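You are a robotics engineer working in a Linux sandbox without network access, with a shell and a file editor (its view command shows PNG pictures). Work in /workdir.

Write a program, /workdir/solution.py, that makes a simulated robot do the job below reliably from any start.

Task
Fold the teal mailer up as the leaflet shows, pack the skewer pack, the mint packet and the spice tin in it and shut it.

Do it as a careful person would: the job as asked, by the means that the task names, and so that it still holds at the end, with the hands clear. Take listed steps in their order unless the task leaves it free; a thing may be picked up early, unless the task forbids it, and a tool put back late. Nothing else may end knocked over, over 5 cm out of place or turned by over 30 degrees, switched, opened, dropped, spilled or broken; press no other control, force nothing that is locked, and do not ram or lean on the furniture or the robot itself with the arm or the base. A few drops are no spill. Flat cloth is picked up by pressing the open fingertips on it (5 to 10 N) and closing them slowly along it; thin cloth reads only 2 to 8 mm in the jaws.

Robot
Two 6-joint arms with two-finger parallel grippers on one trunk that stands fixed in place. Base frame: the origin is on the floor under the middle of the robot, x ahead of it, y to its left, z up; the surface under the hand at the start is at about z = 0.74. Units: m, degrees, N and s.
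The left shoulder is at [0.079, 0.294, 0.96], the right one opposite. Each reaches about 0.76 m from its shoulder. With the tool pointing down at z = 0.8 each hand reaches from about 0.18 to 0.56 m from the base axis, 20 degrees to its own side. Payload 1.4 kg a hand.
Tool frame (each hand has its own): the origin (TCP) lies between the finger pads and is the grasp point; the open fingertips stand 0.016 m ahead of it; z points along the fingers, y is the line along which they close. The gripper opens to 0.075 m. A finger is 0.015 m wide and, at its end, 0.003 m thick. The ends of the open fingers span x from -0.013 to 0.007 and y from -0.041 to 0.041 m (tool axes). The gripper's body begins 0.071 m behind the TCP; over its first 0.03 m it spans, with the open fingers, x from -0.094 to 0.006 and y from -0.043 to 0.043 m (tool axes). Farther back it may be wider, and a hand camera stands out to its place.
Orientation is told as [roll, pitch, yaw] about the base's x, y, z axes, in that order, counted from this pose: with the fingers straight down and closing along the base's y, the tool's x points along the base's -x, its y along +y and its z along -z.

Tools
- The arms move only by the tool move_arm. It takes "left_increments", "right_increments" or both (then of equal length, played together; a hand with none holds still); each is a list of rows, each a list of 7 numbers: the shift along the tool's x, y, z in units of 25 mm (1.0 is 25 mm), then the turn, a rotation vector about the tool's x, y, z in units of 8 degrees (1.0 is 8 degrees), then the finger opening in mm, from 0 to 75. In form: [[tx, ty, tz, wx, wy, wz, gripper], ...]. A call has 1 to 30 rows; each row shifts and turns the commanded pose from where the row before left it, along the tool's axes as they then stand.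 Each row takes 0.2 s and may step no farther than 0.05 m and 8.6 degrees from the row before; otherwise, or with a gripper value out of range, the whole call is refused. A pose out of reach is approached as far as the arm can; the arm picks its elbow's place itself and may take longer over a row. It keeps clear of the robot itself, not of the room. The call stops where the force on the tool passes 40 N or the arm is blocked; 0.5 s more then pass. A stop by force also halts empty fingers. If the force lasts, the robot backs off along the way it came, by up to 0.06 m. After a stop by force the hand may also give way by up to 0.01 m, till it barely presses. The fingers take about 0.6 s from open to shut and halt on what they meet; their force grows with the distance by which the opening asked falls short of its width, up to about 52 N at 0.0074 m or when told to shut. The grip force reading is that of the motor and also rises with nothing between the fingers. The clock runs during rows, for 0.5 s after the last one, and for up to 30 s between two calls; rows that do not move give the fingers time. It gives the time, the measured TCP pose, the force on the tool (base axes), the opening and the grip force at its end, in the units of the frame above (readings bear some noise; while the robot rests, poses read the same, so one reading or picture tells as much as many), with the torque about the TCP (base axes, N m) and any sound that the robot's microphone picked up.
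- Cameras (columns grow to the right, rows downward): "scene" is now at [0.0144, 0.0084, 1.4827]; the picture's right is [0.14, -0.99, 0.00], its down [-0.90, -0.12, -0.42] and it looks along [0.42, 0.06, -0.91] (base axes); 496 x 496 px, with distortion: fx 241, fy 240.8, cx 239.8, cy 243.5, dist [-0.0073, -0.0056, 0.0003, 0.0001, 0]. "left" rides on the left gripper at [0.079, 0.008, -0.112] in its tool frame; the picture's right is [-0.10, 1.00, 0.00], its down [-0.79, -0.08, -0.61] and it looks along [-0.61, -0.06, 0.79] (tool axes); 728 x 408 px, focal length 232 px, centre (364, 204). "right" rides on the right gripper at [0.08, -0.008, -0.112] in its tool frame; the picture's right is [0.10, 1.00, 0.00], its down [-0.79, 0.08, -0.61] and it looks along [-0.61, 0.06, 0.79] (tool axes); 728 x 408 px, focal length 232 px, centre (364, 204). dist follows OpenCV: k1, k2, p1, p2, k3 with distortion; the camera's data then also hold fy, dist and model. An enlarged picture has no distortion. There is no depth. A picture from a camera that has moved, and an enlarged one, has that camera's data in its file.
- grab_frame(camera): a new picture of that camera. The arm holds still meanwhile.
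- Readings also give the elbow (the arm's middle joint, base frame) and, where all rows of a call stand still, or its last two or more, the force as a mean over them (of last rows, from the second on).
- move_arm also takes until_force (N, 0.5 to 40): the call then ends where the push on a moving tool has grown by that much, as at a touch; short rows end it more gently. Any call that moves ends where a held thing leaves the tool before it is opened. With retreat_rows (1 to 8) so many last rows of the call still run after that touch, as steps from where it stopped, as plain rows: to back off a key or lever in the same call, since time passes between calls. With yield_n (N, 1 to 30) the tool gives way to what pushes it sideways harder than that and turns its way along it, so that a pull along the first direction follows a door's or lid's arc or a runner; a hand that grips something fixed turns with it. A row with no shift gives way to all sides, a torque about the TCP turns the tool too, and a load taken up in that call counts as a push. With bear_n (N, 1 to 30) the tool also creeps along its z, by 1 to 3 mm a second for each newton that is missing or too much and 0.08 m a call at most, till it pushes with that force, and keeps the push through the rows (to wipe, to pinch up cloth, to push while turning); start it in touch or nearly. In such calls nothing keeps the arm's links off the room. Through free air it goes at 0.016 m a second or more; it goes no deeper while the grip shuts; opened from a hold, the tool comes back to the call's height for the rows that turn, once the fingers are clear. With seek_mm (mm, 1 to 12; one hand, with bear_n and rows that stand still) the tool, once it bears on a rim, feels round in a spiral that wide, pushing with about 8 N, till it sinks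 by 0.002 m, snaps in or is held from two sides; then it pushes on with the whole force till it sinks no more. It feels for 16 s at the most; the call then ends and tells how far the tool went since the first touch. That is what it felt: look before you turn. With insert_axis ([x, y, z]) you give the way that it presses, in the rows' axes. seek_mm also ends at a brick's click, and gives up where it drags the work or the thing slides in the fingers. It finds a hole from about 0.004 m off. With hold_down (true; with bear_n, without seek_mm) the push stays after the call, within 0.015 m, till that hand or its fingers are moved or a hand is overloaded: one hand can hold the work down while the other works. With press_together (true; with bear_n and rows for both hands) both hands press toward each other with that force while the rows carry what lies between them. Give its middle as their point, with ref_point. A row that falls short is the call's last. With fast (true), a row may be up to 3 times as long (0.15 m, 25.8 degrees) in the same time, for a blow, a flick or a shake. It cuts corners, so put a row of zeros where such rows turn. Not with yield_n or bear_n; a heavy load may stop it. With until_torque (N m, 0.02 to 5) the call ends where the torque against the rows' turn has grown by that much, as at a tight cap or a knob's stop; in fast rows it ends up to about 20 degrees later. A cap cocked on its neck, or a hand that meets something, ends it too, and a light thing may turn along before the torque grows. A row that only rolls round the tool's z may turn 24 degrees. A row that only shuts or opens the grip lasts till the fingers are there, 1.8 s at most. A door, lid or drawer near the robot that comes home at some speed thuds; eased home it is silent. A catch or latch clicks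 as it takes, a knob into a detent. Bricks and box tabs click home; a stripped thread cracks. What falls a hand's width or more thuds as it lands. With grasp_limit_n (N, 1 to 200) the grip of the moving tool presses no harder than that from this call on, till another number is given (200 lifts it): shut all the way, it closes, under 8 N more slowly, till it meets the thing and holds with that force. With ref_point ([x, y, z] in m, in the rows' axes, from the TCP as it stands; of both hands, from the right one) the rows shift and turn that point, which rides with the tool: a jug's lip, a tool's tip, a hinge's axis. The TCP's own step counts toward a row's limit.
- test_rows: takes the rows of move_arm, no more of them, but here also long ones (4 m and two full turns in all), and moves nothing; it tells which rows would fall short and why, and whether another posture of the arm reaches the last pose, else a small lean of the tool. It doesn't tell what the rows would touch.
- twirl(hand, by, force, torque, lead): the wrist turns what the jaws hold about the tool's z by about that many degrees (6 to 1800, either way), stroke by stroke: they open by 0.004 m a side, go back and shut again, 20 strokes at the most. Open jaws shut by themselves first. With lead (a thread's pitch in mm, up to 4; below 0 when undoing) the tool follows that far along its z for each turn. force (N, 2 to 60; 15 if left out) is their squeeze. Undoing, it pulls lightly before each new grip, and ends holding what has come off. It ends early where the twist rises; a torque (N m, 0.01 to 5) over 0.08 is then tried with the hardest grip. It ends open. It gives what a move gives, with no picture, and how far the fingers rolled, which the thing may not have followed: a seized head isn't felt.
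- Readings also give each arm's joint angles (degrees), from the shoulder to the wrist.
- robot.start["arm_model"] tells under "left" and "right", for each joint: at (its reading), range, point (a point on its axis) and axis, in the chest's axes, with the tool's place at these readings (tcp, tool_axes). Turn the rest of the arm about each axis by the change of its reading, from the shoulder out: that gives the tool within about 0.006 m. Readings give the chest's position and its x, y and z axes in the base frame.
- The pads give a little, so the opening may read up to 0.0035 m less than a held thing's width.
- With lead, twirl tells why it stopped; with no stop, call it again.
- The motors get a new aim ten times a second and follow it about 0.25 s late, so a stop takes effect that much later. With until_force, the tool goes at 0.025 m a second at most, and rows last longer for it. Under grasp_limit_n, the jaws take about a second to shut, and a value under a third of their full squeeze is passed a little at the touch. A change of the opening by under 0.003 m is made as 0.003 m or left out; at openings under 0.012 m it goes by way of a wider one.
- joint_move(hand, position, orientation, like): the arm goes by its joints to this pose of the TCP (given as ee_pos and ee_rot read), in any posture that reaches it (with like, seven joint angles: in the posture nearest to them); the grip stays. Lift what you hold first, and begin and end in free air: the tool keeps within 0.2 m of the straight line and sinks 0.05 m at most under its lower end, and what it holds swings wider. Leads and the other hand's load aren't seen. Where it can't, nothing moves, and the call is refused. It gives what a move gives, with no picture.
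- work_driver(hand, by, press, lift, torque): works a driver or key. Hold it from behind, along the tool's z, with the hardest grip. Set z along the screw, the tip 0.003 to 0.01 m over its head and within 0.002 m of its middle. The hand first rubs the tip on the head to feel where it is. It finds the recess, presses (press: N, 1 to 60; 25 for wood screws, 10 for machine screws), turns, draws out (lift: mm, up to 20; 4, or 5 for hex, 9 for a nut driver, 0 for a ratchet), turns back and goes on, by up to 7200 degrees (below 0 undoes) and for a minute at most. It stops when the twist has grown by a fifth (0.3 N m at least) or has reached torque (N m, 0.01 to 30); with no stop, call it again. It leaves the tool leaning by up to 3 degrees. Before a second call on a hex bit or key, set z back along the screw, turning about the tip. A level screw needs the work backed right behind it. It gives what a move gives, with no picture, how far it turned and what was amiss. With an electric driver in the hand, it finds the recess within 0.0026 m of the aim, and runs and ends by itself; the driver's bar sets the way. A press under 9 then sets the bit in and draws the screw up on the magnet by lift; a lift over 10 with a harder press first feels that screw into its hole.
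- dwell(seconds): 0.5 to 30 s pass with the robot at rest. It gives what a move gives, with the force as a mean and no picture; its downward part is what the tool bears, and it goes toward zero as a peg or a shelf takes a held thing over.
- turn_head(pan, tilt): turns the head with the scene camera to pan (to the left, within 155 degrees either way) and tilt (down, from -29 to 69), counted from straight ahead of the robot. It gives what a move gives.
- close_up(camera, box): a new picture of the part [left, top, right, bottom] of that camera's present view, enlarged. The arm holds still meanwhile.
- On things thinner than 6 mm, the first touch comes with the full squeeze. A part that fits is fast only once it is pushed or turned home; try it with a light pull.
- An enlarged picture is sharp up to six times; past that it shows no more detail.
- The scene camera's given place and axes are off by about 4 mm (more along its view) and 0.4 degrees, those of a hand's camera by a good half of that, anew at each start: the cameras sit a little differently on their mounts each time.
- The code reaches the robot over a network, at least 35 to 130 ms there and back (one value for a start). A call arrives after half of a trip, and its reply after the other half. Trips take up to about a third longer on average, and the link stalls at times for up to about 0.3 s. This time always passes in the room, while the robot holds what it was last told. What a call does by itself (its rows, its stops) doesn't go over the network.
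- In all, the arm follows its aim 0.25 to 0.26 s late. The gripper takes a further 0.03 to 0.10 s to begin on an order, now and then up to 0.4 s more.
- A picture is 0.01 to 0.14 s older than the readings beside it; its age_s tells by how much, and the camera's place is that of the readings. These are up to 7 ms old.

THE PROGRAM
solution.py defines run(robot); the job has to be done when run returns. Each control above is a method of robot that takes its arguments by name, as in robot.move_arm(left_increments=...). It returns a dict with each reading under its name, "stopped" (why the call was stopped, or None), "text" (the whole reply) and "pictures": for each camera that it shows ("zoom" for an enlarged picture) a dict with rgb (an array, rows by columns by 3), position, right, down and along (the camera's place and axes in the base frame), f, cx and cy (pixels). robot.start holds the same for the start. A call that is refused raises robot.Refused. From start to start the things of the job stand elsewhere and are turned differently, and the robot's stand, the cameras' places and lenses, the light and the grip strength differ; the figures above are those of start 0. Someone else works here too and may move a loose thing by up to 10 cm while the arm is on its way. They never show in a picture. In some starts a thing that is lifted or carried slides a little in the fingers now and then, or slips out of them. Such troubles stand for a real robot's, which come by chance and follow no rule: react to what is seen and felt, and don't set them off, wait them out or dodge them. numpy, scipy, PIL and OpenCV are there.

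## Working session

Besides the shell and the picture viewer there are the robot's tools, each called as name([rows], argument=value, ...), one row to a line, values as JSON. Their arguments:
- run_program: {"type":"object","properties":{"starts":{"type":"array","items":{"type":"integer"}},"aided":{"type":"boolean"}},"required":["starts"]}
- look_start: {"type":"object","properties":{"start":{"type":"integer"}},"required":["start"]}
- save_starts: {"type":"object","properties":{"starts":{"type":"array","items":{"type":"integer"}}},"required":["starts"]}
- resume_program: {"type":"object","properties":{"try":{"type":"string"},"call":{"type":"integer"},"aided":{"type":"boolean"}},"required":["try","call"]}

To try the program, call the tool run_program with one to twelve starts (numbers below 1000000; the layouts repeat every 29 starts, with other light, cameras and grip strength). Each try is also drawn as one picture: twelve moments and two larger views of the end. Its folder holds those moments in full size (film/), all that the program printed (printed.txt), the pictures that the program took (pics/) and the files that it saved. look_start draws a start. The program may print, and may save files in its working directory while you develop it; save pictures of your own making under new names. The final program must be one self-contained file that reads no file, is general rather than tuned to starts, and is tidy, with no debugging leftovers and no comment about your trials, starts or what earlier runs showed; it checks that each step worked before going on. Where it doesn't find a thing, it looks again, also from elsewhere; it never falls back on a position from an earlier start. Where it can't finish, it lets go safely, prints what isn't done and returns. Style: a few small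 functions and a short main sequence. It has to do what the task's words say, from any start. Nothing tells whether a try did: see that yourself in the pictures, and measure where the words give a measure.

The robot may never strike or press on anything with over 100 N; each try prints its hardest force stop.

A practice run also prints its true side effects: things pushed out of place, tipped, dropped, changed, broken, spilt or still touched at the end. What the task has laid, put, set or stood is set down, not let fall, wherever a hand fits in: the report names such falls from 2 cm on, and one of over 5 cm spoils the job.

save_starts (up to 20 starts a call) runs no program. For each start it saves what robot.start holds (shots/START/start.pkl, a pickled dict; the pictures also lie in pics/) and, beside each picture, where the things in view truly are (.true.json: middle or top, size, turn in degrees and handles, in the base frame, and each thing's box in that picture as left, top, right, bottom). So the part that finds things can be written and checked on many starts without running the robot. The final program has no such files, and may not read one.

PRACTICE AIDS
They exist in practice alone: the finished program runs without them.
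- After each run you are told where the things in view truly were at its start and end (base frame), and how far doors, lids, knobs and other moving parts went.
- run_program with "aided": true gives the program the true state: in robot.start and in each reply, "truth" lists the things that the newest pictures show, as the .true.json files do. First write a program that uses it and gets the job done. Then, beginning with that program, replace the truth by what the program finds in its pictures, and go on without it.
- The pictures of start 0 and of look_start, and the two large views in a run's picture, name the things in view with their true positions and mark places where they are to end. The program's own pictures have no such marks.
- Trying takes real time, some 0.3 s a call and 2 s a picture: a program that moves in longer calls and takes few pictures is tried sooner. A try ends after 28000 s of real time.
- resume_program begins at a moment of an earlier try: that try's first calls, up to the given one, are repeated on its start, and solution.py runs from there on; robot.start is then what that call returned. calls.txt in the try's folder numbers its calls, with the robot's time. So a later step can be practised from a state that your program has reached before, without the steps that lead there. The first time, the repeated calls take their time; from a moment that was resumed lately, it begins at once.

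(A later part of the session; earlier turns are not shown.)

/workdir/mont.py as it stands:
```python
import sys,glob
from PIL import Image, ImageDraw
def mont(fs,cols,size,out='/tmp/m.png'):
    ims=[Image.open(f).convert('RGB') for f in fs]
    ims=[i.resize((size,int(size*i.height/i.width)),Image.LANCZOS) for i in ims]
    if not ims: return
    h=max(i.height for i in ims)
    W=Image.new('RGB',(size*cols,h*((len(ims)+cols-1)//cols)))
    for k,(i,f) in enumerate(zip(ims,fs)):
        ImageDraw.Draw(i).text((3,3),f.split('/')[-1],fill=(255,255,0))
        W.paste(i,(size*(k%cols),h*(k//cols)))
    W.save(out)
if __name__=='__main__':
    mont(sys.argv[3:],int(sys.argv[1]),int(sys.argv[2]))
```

```bash
cd /workdir && ls dev && wc -l dev/*.py && cat b.sh v.sh
```

```text
an1.py
an10.py
an11.py
an2.py
an3.py
an4.py
an5.py
an6.py
an7.py
an8.py
an9.py
arm.py
box.py
e1.py
e10.py
e11.py
e12.py
e13.py
e2.py
e3.py
e4.py
e5.py
e6.py
e7.py
e8.py
e9.py
fold.py
geo.py
kin.py
lab.py
m1.py
mock.py
p1.py
p2.py
p3.py
p4.py
plan.py
top.py
vis.py
    19 dev/an1.py
    11 dev/an10.py
     9 dev/an11.py
    15 dev/an2.py
    15 dev/an3.py
    41 dev/an4.py
    27 dev/an5.py
    14 dev/an6.py
    12 dev/an7.py
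     7 dev/an8.py
    15 dev/an9.py
   110 dev/arm.py
    39 dev/box.py
    26 dev/e1.py
    36 dev/e10.py
    37 dev/e11.py
    18 dev/e12.py
    13 dev/e13.py
    14 dev/e2.py
    22 dev/e3.py
    31 dev/e4.py
    29 dev/e5.py
    19 dev/e6.py
    14 dev/e7.py
    26 dev/e8.py
    20 dev/e9.py
   110 dev/fold.py
    31 dev/geo.py
    56 dev/kin.py
    55 dev/lab.py
     3 dev/m1.py
    87 dev/mock.py
    24 dev/p1.py
    11 dev/p2.py
     8 dev/p3.py
    12 dev/p4.py
    63 dev/plan.py
    28 dev/top.py
    25 dev/vis.py
  1152 total
#!/bin/bash
# [CK=runs/X/ck_name.pkl] b.sh dev/mX.py : build solution.py and dry-run it
cd /workdir; cat dev/kin.py dev/arm.py dev/vis.py dev/box.py dev/lab.py dev/fold.py "$@" > solution.py
if [ -n "$CK" ]; then echo "CK = '$(base64 -w0 $CK)'" >> solution.py
python3 - <<P
import pickle,os
t=pickle.load(open('$CK','rb'))['t']; d=os.path.dirname('$CK')
L=[l.split() for l in open(d+'/calls.txt')]; print('RESUME',os.path.basename(d),[l[0] for l in L if l[0].isdigit() and abs(float(l[1])-t)<0.06])
P
fi
python3 -m py_compile solution.py && python3 dev/mock.py 2>&1 | tail -${T:-25} | cut -c1-220
#!/bin/bash
cd /workdir; d=$(ls -d runs/* | tail -1); echo $d; cat $d/log.txt; python3 mont.py ${1:-3} ${2:-600} $(ls $d/pics/*.png | grep -v '/000_')
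```

```bash
cd /workdir && cat dev/kin.py dev/arm.py dev/box.py
```

```text
import numpy as np, pickle, time
from scipy.spatial.transform import Rotation as Rot
DOWN = np.diag([-1.0, 1.0, -1.0])
JOINTS = [0, 1, 3, 4, 5, 6]
TIP = np.array([0.0, 0.0, 0.016])
def rv(v): return Rot.from_rotvec(v).as_matrix()
def logR(R): return Rot.from_matrix(R).as_rotvec()
def T_of(p, R):
    T = np.eye(4); T[:3, :3] = R; T[:3, 3] = p; return T
def rpy(a): return Rot.from_euler('xyz', a, degrees=True).as_matrix() @ DOWN
def to_rpy(R): return Rot.from_matrix(R @ DOWN).as_euler('xyz', degrees=True)
def read_pose(r, h): return T_of(r[h+'_ee_pos'], rpy(r[h+'_ee_rot']))
def skew(a): return np.array([[0,-a[2],a[1]],[a[2],0,-a[0]],[-a[1],a[0],0]])
class Chain:
    def __init__(s, start, h):
        m = start['arm_model'][h]; c = np.array(start['chest position'])
        s.at = np.radians(m['at'])[JOINTS]
        s.range = np.radians(m['range'])[JOINTS]
        s.point = np.array(m['point'])[JOINTS] + c
        s.axis = np.array(m['axis'])[JOINTS]; s.axis /= np.linalg.norm(s.axis, axis=1)[:, None]
        s.K = [skew(a) for a in s.axis]
        s.tool = T_of(np.array(m['tcp']) + c, Rot.from_matrix(np.array(m['tool_axes']).T).as_matrix())
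    def fk(s, q, jac=False, pts=False):
        R = np.eye(3); t = np.zeros(3); A = []; P = []
        for i in range(6):
            A.append(R @ s.axis[i]); P.append(R @ s.point[i] + t)
            d = q[i] - s.at[i]; K = s.K[i]
            Ri = np.eye(3) + np.sin(d) * K + (1 - np.cos(d)) * K @ K
            t = t + R @ (s.point[i] - Ri @ s.point[i]); R = R @ Ri
        T = T_of(t, R) @ s.tool
        if pts: return T, np.array(P)
        if not jac: return T
        A = np.array(A)
        return T, np.vstack([np.cross(A, T[:3, 3] - np.array(P)).T, A.T])
    def ik(s, T, q, low=None, high=None):
        """joints that put the fingertips where T has them, and turn the hand as near to T as they can"""
        low = s.range[:, 0] if low is None else low; high = s.range[:, 1] if high is None else high
        q = np.clip(q, low, high); weight = np.array([1, 1, 1, .01, .01, .01])
        for _ in range(60):
            F, J = s.fk(q, True); lever = F[:3, :3] @ TIP
            J[:3] -= skew(lever) @ J[3:]; J *= weight[:, None]
            e = np.r_[T[:3, 3] + T[:3, :3] @ TIP - F[:3, 3] - lever, logR(T[:3, :3] @ F[:3, :3].T)] * weight
            for _ in range(2):
                dq = np.linalg.solve(J.T @ J + 1e-7 * np.eye(6), J.T @ e)
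                J[:, ((q <= low) & (dq < 0)) | ((q >= high) & (dq > 0))] = 0
            if np.abs(dq).max() < 1e-4: break
            q = np.clip(q + dq * min(1, 0.2 / np.abs(dq).max()), low, high)
        return q, np.linalg.norm(e[:3]), np.degrees(np.linalg.norm(e[3:]) * 100)
def lerp(A, B, t):
    return T_of(A[:3, 3] + t * (B[:3, 3] - A[:3, 3]), A[:3, :3] @ rv(t * logR(A[:3, :3].T @ B[:3, :3])))
def dist(A, B): return np.linalg.norm(A[:3, 3] - B[:3, 3]), np.degrees(np.linalg.norm(logR(A[:3, :3].T @ B[:3, :3])))
def row(A, B, w):
    return [*map(float, A[:3, :3].T @ (B[:3, 3] - A[:3, 3]) / 0.025), *map(float, np.degrees(logR(A[:3, :3].T @ B[:3, :3])) / 8), float(w)]
def line(A, B, step=0.03, turn=7.0):
    d, a = dist(A, B); n = max(1, int(np.ceil(max(d / step, a / turn))))
    return [lerp(A, B, (i + 1) / n) for i in range(n)]
BAND = np.radians([[0.32, 1.0, 0.65, 1.2, 0.9, 0.9], [-0.52, -1.2, -1.15, -1.0, -1.1, -1.2]])
STIFF = np.array([80., 80, 80, 10, 10, 10])
MARGIN = np.radians([[3, 3, 3, 3, 3, 3], [-3, -3, -3, -3, -3, -3]])
class Unreachable(Exception): pass
class Stopped(Exception): pass
class Arm:
    def __init__(s, start, side):
        s.side = side; s.sign = 1 if side == 'left' else -1
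        s.chain = Chain(start, side); s.off = np.zeros(6); s.lean = np.zeros(6); s.band = BAND.copy()
        s.width = 1000 * start[side + '_width']; s.push = np.zeros(3)
        s.read(start); s.resync()
    def read(s, r):
        s.reply = r; s.q = np.radians(r[s.side + '_joint angles'])[JOINTS]
        s.opening = r[s.side + '_width']; s.force = np.array(r[s.side + '_wrist_force'])
    def resync(s):
        s.cmd = read_pose(s.reply, s.side); s.aim = s.q.copy(); s.sent = s.q.copy(); s.lean[:] = 0; s.push = np.zeros(3); s.extra = np.zeros(6)
    def pose(s): return s.chain.fk(s.q + s.off)
    def goal(s): return s.chain.fk(s.aim + s.off)
    def joints(s, T, q=None):
        low, high = s.chain.range.T + s.off + MARGIN
        q, miss, turn = s.chain.ik(T, (s.aim if q is None else q) + s.off, low, high)
        q = q - s.off; s.turned = turn
        if miss > 1e-3 or turn > 25:
            raise Unreachable(f'{s.side} {T[:3,3].round(3).tolist()} {to_rpy(T[:3,:3]).round()} q {np.degrees(q).round()} e {miss:.4f} {turn:.0f}')
        return q
    def command(s, q, push):
        s.lean = np.clip(s.lean + (q - s.aim) / np.radians(0.05), -1, 1); s.aim = q; s.push = push
        J = s.chain.fk(q, True)[1]
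        s.sent = q + np.where(s.lean > 0, s.band[0], -s.band[1]) * s.lean + J[:3].T @ push / STIFF + s.extra
        s.sent = np.clip(s.sent, *(s.chain.range.T + MARGIN / 4))
        return s.chain.fk(s.sent)
    def learn(s, before):
        moved = s.q - before
        for j in range(6):
            k = int(s.lean[j] < 0); lag = s.sent[j] - s.q[j]
            if abs(s.lean[j]) == 1 and (moved[j] * s.lean[j] > 0.002 or (s.aim[j] - s.q[j]) * s.lean[j] > 0.002):
                s.band[k, j] = np.clip(lag, BAND[k, j] - 0.025, BAND[k, j] + 0.025)
class Rig:
    def __init__(s, robot, start):
        s.robot = robot; s.start = s.last = start; s.left = Arm(start, 'left'); s.right = Arm(start, 'right'); s.arms = [s.left, s.right]
    def take(s, r):
        s.last = r
        for a in s.arms: a.read(r)
        return r
    def play(s, tracks, **kw):
        """tracks: {arm: [(joints, width, push), ...]}"""
        n = max(map(len, tracks.values())); rows = {a: [] for a in tracks}
        for i in range(n):
            nxt = {}
            for a, t in tracks.items():
                q, a.width, push = t[min(i, len(t) - 1)]
                nxt[a] = a.command(q, push)
            k = max(len(line(a.cmd, T, 0.048, 8.4)) for a, T in nxt.items())
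            for a, T in nxt.items():
                Ts = [lerp(a.cmd, T, j / k) for j in range(k + 1)]
                rows[a] += [row(A, B, a.width) for A, B in zip(Ts, Ts[1:])]; a.cmd = T
        for i in range(0, len(next(iter(rows.values()))), 30):
            r = s.take(s.robot.move_arm(**{a.side + '_increments': x[i:i + 30] for a, x in rows.items()}, **kw))
            short = [k for k in r if 'reach' in k]
            if r['stopped'] or short:
                log('STOP', (r['stopped'] or '')[:90], [r[k] for k in short], [(np.degrees(a.q), np.degrees(a.aim), a.force, 1000 * a.pose()[:3, 3]) for a in tracks])
                for a in s.arms: s.relax(a)
                raise Stopped(r['stopped'] or short)
        return True
    def relax(s, arm):
        """aim the arm at the pose where it is"""
        r = arm.reply; side = arm.side
        try: s.take(s.robot.joint_move(hand=side, position=r[side + '_ee_pos'], orientation=r[side + '_ee_rot'], like=r[side + '_joint angles']))
        except s.robot.Refused as e: log('refused', e)
        arm.resync(); arm.cmd = read_pose(r, side)
    def track(s, arm, poses, width=None, push=(0, 0, 0), step=0.025, turn=6.0):
        out = []; A = arm.goal(); q = arm.aim; width = arm.width if width is None else width
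        for B in poses:
            for T in line(A, B, step, turn):
                q = arm.joints(T, q); out.append((q, width, np.array(push, float)))
            A = B
        return out
    def go(s, arm, *poses, **kw): arm.extra = 0 * arm.extra; return s.play({arm: s.track(arm, poses, **kw)})
    def reach(s, arm, *poses, tol=0.0012, **kw):
        before = arm.q; ok = s.go(arm, *poses, **kw)
        for i in range(4):
            if not ok: break
            arm.learn(before); before = arm.q
            d, a = dist(arm.pose(), arm.goal())
            if d < tol and a < 0.8: break
            e = arm.aim - arm.q
            arm.lean = np.where(np.abs(e) > 0.0015, np.sign(e), arm.lean)
            ok = s.play({arm: [(arm.aim, arm.width, arm.push)]})
        return ok
    def settle(s, arm, rounds=3):
        """lean harder till the hand is at its aim"""
        for _ in range(rounds):
            if dist(arm.pose(), arm.goal())[0] < 0.0012: break
            arm.extra = arm.extra + 0.9 * (arm.aim - arm.q)
            if not s.play({arm: [(arm.aim, arm.width, arm.push)]}): break
    def touch(s, arm, tip=TIP, step=0.004):
        """lower the hand till it stops following"""
        height = lambda T: (T[:3, :3] @ tip + T[:3, 3])[2]
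        trail = [height(arm.pose())]
        for _ in range(8):
            s.go(arm, shifted(arm.goal(), [0, 0, -step]), step=0.002); trail.append(height(arm.pose()))
            if trail[-2] - trail[-1] < 0.3 * step and trail[-1] - height(arm.goal()) > 0.0045:
                arm.aim = arm.q.copy(); return True
        return False
def shifted(T, d): return T_of(T[:3, 3] + d, T[:3, :3])
def tool(p, z, x, tip=TIP):
    """pose with the tool point `tip` at p, fingers along z, camera side toward x"""
    z = np.array(z, float) / np.linalg.norm(z); x = np.array(x, float); x = x - z * (x @ z); x /= np.linalg.norm(x)
    R = np.array([x, np.cross(z, x), z]).T
    return T_of(np.array(p) - R @ tip, R)
def mirrored(half): return half + [(u, -v) for u, v in half[::-1]]
# name: parent, hinge point, direction from the hinge to the free end, outline (mm, flat blank)
PANELS = {
    'base': (None, None, None, mirrored([(-61.5, 103), (61.5, 103)])),
    'front': ('base', (-61.5, 0), (-1, 0), mirrored([(-120.5, 0.1), (-123.7, 7.8), (-131.5, 11), (-131.5, 100), (-61.5, 100)])),
    'back': ('base', (61.5, 0), (1, 0), mirrored([(61.5, 100), (131.5, 100)])),
    'lid': ('back', (131.5, 0), (1, 0), mirrored([(131.5, 91.5), (252, 91.5)])),
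    'tuck': ('lid', (252, 0), (1, 0), mirrored([(252, 87.5), (300, 87.5), (310, 83), (316, 76), (318, 67)]))}
for _s in (1, -1):
    for _name, _parent, _v, _shape in (
            ('front ear', 'front', 100, [(-64, 100), (-129.5, 100), (-128, 132), (-113, 157), (-64, 157)]),
            ('back ear', 'back', 100, [(64, 100), (129.5, 100), (128, 132), (113, 157), (64, 157)]),
            ('wing', 'lid', 91.5, [(135, 91.5), (138, 103), (142, 112), (149, 122), (160, 135), (175, 146.5), (187, 153.5), (224, 153.5), (247, 91.5)]),
            ('outer', 'base', 103, [(-63, 103), (-63, 174), (63, 174), (63, 103)]),
            ('top', ('outer', _s), 174, [(-59, 174), (-59, 181), (59, 181), (59, 174)]),
            ('inner', ('top', _s), 181, [(-58.5, 181), (-56, 249), (56, 249), (58.5, 181)])):
        PANELS[_name, _s] = (_parent, (0, _s * _v), (0, _s), [(u, _s * v) for u, v in _shape])
class Mailer:
    def __init__(s, place):
        s.place = place; s.angle = {n: 0.0 for n in PANELS}
    def frame(s, name, bent={}):
        parent, hinge, out, _ = PANELS[name]
        if parent is None: return s.place
        R = rv(np.radians(bent.get(name, s.angle[name])) * np.array([out[1], -out[0], 0])); h = np.array([*hinge, 1.5]) / 1000
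        return s.frame(parent, bent) @ T_of(h - R @ h, R)
    def point(s, p, name='base', bent={}):
        F = s.frame(name, bent); return F[:3, :3] @ np.array(p) / 1000 + F[:3, 3]
    def way(s, d, name='base', bent={}): return s.frame(name, bent)[:3, :3] @ np.array(d, float)
    def local(s, X): return (np.asarray(X) - s.place[:3, 3]) @ s.place[:3, :3] * 1000
    def tool(s, p, z, x, tip=TIP, name='base', bent={}): return tool(s.point(p, name, bent), s.way(z, name, bent), s.way(x, name, bent), tip)
    def hand(s, p, lean, tip=TIP): return s.tool(p, *zx(*lean), tip)
UP = np.array([0, 0, 1.0])
def zx(az, tilt, roll):
    az, tilt, roll = np.radians([az, tilt, roll]); h = np.array([np.cos(az), np.sin(az), 0]); z = np.sin(tilt) * h - np.cos(tilt) * UP
    return z, np.cos(roll) * (-np.cos(tilt) * h - np.sin(tilt) * UP) + np.sin(roll) * np.cross(UP, h)
def pinch_pose(box, name, bent, p, heading, side):
    """pose with the fingertips on both faces of a panel at p; heading: the fingers' way in the flat blank"""
    z = np.array([np.cos(np.radians(heading)), np.sin(np.radians(heading)), 0])
    return box.tool((*p, 1.5), z, side * np.cross(UP, z), TIP, name, bent)
```

```bash
cd /workdir && cat dev/lab.py dev/fold.py dev/m1.py
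```

```text
CK = ''
np.set_printoptions(precision=1, suppress=True, linewidth=200)
OFF0 = {'left': [0.82, -3.55, 5.26, -5.98, 0.34, -0.52], 'right': [0.6, -1.65, 2.81, -2.22, 1.68, 2.3]}
NAMES = {'front wall': 'front', 'back wall': 'back', 'lid': 'lid', 'tuck flap': 'tuck'}
for _w, _s in (('left', 1), ('right', -1)):
    for _a, _b in (('front ear',) * 2, ('back ear',) * 2, ('outer wall', 'outer'), ('wall top', 'top'), ('inner wall', 'inner'), ('lid wing', 'wing')): NAMES[f'{_w} {_a}'] = (_b, _s)
def short(n): return n if isinstance(n, str) else 'rl'[n[1] > 0] + ''.join(w[0] for w in n[0].split()).upper()
def truth(r): return {t['name'].replace('teal mailer ', ''): t for t in r.get('truth', [])}
def true_box(g, box=None):
    T = truth(g.last); box = box or Mailer(np.eye(4))
    if 'teal mailer' in T:
        t = T['teal mailer']; box.place = T_of([*t['centre'][:2], 0.74], rv([0, 0, np.radians(t['yaw'] + 90)]))
    for k, n in NAMES.items():
        if k in T: box.angle[n] = T[k]['now']
    return box
SEEN = {}
def say(g, tag, arm=None, box=None, tip=TIP):
    T = truth(g.last); m = T.get('teal mailer'); now = {short(n): round(T[k]['now']) for k, n in NAMES.items() if k in T}
    if m: now.update(x=round(m['centre'][0] * 1000), y=round(m['centre'][1] * 1000), yaw=round(m['yaw'] + 90), tilt=m['tilt'])
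    s = ' '.join(f'{k}={v}' for k, v in now.items() if abs(SEEN.get(k, 0) - v) > (k in 'xy' or abs(v) < 4))
    SEEN.update({k: v for k, v in now.items() if abs(SEEN.get(k, 0) - v) > (k in 'xy' or abs(v) < 4)})
    x = ''; ints = lambda v: ','.join(str(round(a)) for a in v)
    if arm is not None:
        at = lambda P: box.local(P[:3, 3] + P[:3, :3] @ tip)
        x = f"p{ints(at(arm.pose()))} e{ints(at(arm.pose()) - at(arm.goal()))} F{ints(arm.force)}" + (f' w{arm.opening*1000:.1f}' if abs(arm.opening * 1000 - arm.width) > 0.4 else '')
    snd = [v for k, v in g.last.items() if 'sound' in k or 'heard' in k]
    log(f"{g.last.get('time_s'):.0f} {tag} {s} | {x} {snd or ''}")
def zoom(g, X=(0.44, 0.01, 0.78), half=75):
    u, v = project(g.robot.start['pictures']['scene'] if 'scene' in g.robot.start.get('pictures', {}) else SCENE0, X)
    return g.robot.close_up(camera='scene', box=[int(u-half), int(v-half), int(u+half), int(v+half)])
SCENE0 = dict(position=[0.0144, 0.0084, 1.4827], right=[0.14, -0.99, 0.0], down=[-0.9, -0.12, -0.42], along=[0.42, 0.06, -0.91], f=241, cx=240, cy=243)
def log(*a):
    with open('log.txt', 'a') as f: print(*a, file=f)
def lab(robot):
    ck = pickle.loads(__import__('base64').b64decode(CK)) if CK else None
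    g = Rig(robot, ck['start'] if ck else robot.start); g.take(robot.start)
    for a in g.arms: a.off = np.radians(OFF0[a.side])
    g.box = true_box(g)
    if ck:
        for a, d in zip(g.arms, ck['arms']): a.__dict__.update(d)
        g.box.__dict__.update(ck['box']); g.more = ck['more']
    return g, g.left, g.right, g.box
MOUNT = {h: T_of([x, y, -0.112], Rot.from_matrix(np.array([[-0.1 * s, 1, 0], [-0.79, -0.08 * s, -0.61], [-0.61, -0.06 * s, 0.79]]).T).as_matrix()) for h, x, y, s in (('left', .079, .008, 1), ('right', .08, -.008, -1))}
def peek(g, arm, X, half=34):
    u, v = project(dict(f=232, cx=364, cy=204), X, arm.pose() @ MOUNT[arm.side])
    u = np.clip(u, half, 728 - half); v = np.clip(v, half, 408 - half)
    return g.robot.close_up(camera=arm.side, box=[int(u-half), int(v-half), int(u+half), int(v+half)])
def at(arm, tip=TIP): return arm.pose()[:3, 3] + arm.pose()[:3, :3] @ tip
TRACE = {}
def trace(q, bent): TRACE[q.tobytes()] = bent
def save(g, name):
    pickle.dump(dict(t=g.last['time_s'], start={k: v for k, v in g.start.items() if k != 'pictures'}, arms=[{k: v for k, v in a.__dict__.items() if k not in ('chain', 'reply')} for a in g.arms], box=g.box.__dict__, more=getattr(g, 'more', None)), open(f'ck_{name}.pkl', 'wb'))
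def check(ok, what):
    if not ok and not MOCK: log('FAILED', what); raise SystemError(what)
MOCK = __import__('os').getcwd() == '/tmp'
UP = np.array([0, 0, 1.0])
CREASE = 1.1
def rest(angle): return max(0, 0.63 * (angle - 12))
def hold(g, arm, box, p, lean, force=16, over=100):
    """press the blank to the table at p with the shut fingertips"""
    g.go(arm, box.hand((*p, over), lean), width=0, step=0.04, turn=8)
    g.reach(arm, box.hand((*p, 20), lean), step=0.02); g.go(arm, box.hand((*p, 5), lean), step=0.004)
    g.go(arm, arm.goal(), push=-force * UP); say(g, 'hold', arm, box)
def brace(arm, push): return [(arm.aim, arm.width, np.array(push, float))]
def lift_off(g, arm, by=0.1):
    g.play({arm: brace(arm, [0, 0, 0])}); g.go(arm, shifted(arm.goal(), by * UP), step=0.04)
def pry(g, arm, holder, box, edge, inward, arm_mm, x, force, lift, top, name=None, width=40):
    """raise a flat panel by its edge, with the friction of one finger pad"""
    inward = np.array([*inward, 0.])
    z = 0.12 * inward - UP; R = box.tool((0, 0, 0), z, x)[:3, :3]; way = box.way(inward)
    pad = np.array([0, -np.sign(R[:, 1] @ way) * width / 2000, TIP[2]])
    pose = lambda s, h: box.tool(np.array([*edge, h]) + s * inward, z, x, pad)
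    g.go(arm, pose(-12, 100), pose(-12, 25), width=width, step=0.04, turn=8)
    g.reach(arm, pose(-8, 14)); g.go(arm, pose(-8, 2), step=0.004); g.go(arm, arm.goal(), push=-3 * UP); say(g, 'down', arm, box, pad)
    h = box.local(at(arm, pad))[2]; down = holder.push
    g.go(arm, pose(0, h), push=2 * way - 2 * UP, step=0.003)
    g.play({arm: brace(arm, force * way - 2 * UP), holder: brace(holder, down - 0.4 * force * way)})
    track = []; q = arm.aim; a = 0
    while a < top:
        a += np.degrees(min(2.5 + a / 5, 7) / arm_mm); r = np.radians(a); k = np.radians(max(0, a - 20))
        q = arm.joints(pose(arm_mm * (1 - np.cos(r)), h + arm_mm * np.sin(r)), q); trace(q, {name: a} if name else {})
        track.append((q, width, force * min(1, 1.3 - a / 100) * (np.cos(k) * way - np.sin(k) * UP) + UP * min(a / 2, lift)))
    say(g, 'in', arm, box, pad)
    g.play({arm: track}); say(g, f'pry {h:.1f}', arm, box, pad)
    g.take(g.robot.dwell(seconds=2))
    g.play({arm: brace(arm, [0, 0, 0]), holder: brace(holder, down)})
    g.go(arm, shifted(arm.goal(), 0.012 * (UP - way)), pose(-15, arm_mm * np.sin(r) + 15), step=0.03)
def against(box, name, bent, p, lean, gap=0):
    """pose with the shut fingertips at the point p of a panel's outer face"""
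    R = box.hand((0, 0, 0), lean)[:3, :3]; n = box.way(UP, name, bent)
    return tool(box.point((*p, -gap - 6 * abs(n @ R[:, 0]) - 3 * abs(n @ R[:, 1])), name, bent), R[:, 2], R[:, 0])
def follow(g, arm, keys, pose, step, width, chunk=4, gain=0.6, wait=0, tip=TIP, quiet=False):
    """move through the key rows, read between them by pose(row) -> (pose, push, bent), leaning harder where the hand lags"""
    track = []; q = arm.aim; keys = np.array(keys, float)
    if not gain: arm.extra = 0 * arm.extra
    for a, b in zip(keys, keys[1:]):
        n = int((np.abs(b - a) / step).max()) + 1
        for i in range(1, n + 1):
            T, push, bent = pose(*(a + (b - a) * i / n)); q = arm.joints(T, q); trace(q, bent); track.append((q, width, push))
    track += [track[-1]] * int(wait * chunk / (0.6 + 0.2 * chunk))
    for i in range(0, len(track), chunk):
        g.play({arm: track[i:i + chunk]}); quiet or say(g, "go", arm, g.box, tip)
        arm.extra = np.clip(arm.extra + gain * (arm.aim - arm.q), -0.1, 0.1)
    g.box.angle.update(bent)
def pad_of(box, lean, way, width=40):
    """the tip of the finger that lies on the side away from `way`"""
    R = box.hand((0, 0, 0), lean)[:3, :3]
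    return np.array([0, -np.sign(R[:, 1] @ box.way(way)) * width / 2000, TIP[2]])
def tent(g, box):
    L, R = g.left, g.right; V = -70; lean = (0, 8, -90); pad = pad_of(box, lean, (1, 0, 0), 30)
    g.go(R, box.hand((-140, -100, 120), lean), step=0.04, turn=8, width=30)
    hold(g, L, box, (108, 0), (-80, 44, -40), 18); true_box(g, box)
    g.reach(R, box.hand((-143, V, 40), lean, pad), box.hand((-140, V, 14), lean, pad)); g.go(R, box.hand((-140, V, 2), lean, pad), step=0.004); g.go(R, R.goal(), push=-3 * UP); say(g, 'down', R, box, pad)
    h = box.local(at(R, pad))[2]; down = L.push
    def edge(a, tilt, deep, inward, up):
        r = np.radians(a); c, s = np.cos(r), np.sin(r)
        return box.hand((61.5 - 193 * c, V, h + 193 * s), (0, tilt, -90), pad - [0, 0, deep / 1000]), box.way([inward * c + up * s, inward / 8, up * c - inward * s]), {}
    g.go(R, edge(0, 8, 0, 0, 0)[0], push=box.way([2, 0, -2]), step=0.003)
    g.play({R: brace(R, edge(0, 8, 0, 9, -2)[1]), L: brace(L, down - box.way([4, 0, 0]))}); say(g, 'in', R, box, pad)
    follow(g, R, [(0, 8, 0, 9, -1), (1.5, 8, 0, 9, 1.5), (4, 10, 0, 9, 2), (15, 22, 1, 9, 2), (30, 30, 4, 8, 2), (48, 30, 8, 6, 2)], edge, [1, 2, 2, 9, 1.2], 30, chunk=10, gain=0, tip=pad)
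    g.take(g.robot.dwell(seconds=6)); say(g, 'top', R, box, pad)
    g.play({L: brace(L, down)})
    follow(g, R, [(48, 30, 8, 3, 0), (14, 20, 8, 0, 0)], edge, [4, 4, 2, 9, 1.2], 30, chunk=30, gain=0, tip=pad)
    g.go(R, shifted(R.goal(), box.way([-0.02, 0, 0.0])), shifted(R.goal(), box.way([-0.02, -0.02, 0.03]))); box.angle.update(back=12); true_box(g, box); say(g, 'V'); save(g, 'V')
def front_wall3(g, box):
    L, R = g.left, g.right; V = -50; rise = np.radians(box.angle['back'])
    def grip(wall, down=5): return pinch_pose(box, 'front', {'front': wall}, (-107, V), 47, -1), -down * UP, {'front': wall}
    T = grip(62)[0]; low = np.array([0, -0.0375 * np.sign(T[2, 1]), TIP[2]]); edge = 61.5 - 193 * np.cos(rise)
    under = lambda ahead, h: tool(box.point((edge + ahead, V, h)), T[:3, 2], T[:3, 0], low)
    g.go(R, under(-12, 70), width=75, step=0.04, turn=8); g.reach(R, under(-6, 22), step=0.015); g.go(R, under(0, 11), step=0.003); say(g, 'before', R, box, low)
    g.go(R, under(16, 11), step=0.004); say(g, 'under', R, box, low); zoom(g)
    track = g.track(R, [T], step=0.005)
    g.play({R: [(q, w, p) for (q, _, p), w in zip(track, np.linspace(75, 0, len(track) + 1)[1:])] + [(track[-1][0], 0, -3 * UP)] * 3}); say(g, 'pinch', R, box); zoom(g)
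    check(R.opening > 0.001, 'no pinch')
    g.play({L: brace(L, [0, 0, 0])}); g.go(L, shifted(L.goal(), [0.0, 0.03, 0.06]), shifted(L.goal(), [-0.03, 0.2, 0.12]), step=0.04); say(g, 'holder off', R, box)
    follow(g, R, [(62, 3), (100, 6), (150, 6)], grip, 5, 0, chunk=6, gain=0); zoom(g)
    g.take(g.robot.dwell(seconds=9)); say(g, 'held', R, box)
    follow(g, R, [(150, 6), (84, 3)], grip, 6, 0, chunk=30, gain=0)
    g.go(R, R.goal(), width=40); g.go(R, shifted(R.goal(), -0.06 * R.goal()[:3, 2])); box.angle.update(front=80); true_box(g, box); say(g, 'free'); zoom(g); save(g, 'front')
def pinch_front(g, arm, box, v=-50, heading=30):
    at_wall = lambda r, a=78: pinch_pose(box, "front", {"front": a}, (-61.5 - r, v), heading, -1)
    g.go(arm, at_wall(110), width=36, step=0.04, turn=8); g.reach(arm, at_wall(85), at_wall(45), step=0.02)
    g.play({arm: [(arm.aim, 0, np.zeros(3))] * 4 + [(arm.aim, 0, -6 * UP)]}); check(arm.opening > 0.001, 'no front')
    g.go(arm, at_wall(45, 62), push=-6 * UP); say(g, 'front held', arm, box); return at_wall
def let_go(g, arm, by=0.06, width=40):
    g.play({arm: [(arm.aim, arm.width, np.zeros(3))] + [(arm.aim, width, np.zeros(3))] * 2}); T = arm.goal(); g.go(arm, shifted(T, -by * T[:3, 2]), step=0.02)
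def back_wall3(g, box):
    L, R = g.left, g.right; W = ('wing', 1)
    def slot(back, lid, wing, heading, ahead=0, up=0):
        bent = {'back': back, 'lid': lid, W: wing}
        return pinch_pose(box, W, bent, (192, 120), heading, -1), box.way([ahead, 0, up]), bent
    g.go(L, box.hand((180, 200, 130), (-62, 60, -80)), step=0.04, turn=8, width=40)
    g.go(R, shifted(R.goal(), 0.06 * UP))
    hold(g, R, box, (8, -18), (63, 22, -30), over=150); true_box(g, box); a = box.angle['back']
    T = slot(a, 0, 30, -72)[0]; z, x = T[:3, 2], T[:3, 0]; low = np.array([0, -0.02 * np.sign(T[2, 1]), TIP[2]]); h = max(9, 130 * np.sin(np.radians(a)) - 16); u = 61.5 + 130 * np.cos(np.radians(a))
    g.reach(L, box.tool((u - 10, 172, h + 20), z, x, low), step=0.02); g.go(L, box.tool((u - 9, 165, h), z, x, low), step=0.004); say(g, 'before', L, box, low); zoom(g)
    g.go(L, box.tool((u + 2, 122, h), z, x, low), step=0.008); say(g, 'under', L, box, low)
    g.go(L, slot(a + 2, 2, 30, -73)[0], width=14, step=0.005); g.play({L: [(L.aim, 0, L.push)] * 5}); say(g, 'slot', L, box); save(g, 'slot'); check(L.opening > 0.001, 'no wing')
    follow(g, L, [(a + 2, 2, 30, -73, 0, 2), (35, 3, 27, -82, -1, 2), (60, 3, 26, -92, -1.5, 2), (84, 0, 18, -102, -2, 0), (50, 0, 24, -90, 0, 0)], slot, 4, 0, chunk=15, gain=0)
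    lift_off(g, R, 0.1); at_wall = pinch_front(g, R, box)
    end = (156, -50, 18, -106, -3, -5)
    up = [(50, 0, 24, -90, -1, -3), (90, 0, 18, -104, -3, -5), (110, -10, 18, -106, -5, -6), (135, -30, 18, -106, -5, -6), end]
    follow(g, L, up, slot, 4, 0, wait=9); zoom(g)
    follow(g, L, [end, (120, -30, 18, -100, -1, -2), (95, -15, 20, -96, 0, -1)], slot, 6, 0, chunk=30, gain=0)
    let_go(g, L); g.go(R, at_wall(45, 95), at_wall(45, 86), push=-3 * UP); let_go(g, R); true_box(g, box); say(g, 'free'); zoom(g); save(g, 'back')
def run(robot):
    g, L, R, box = lab(robot)
    back_wall3(g, box)
```

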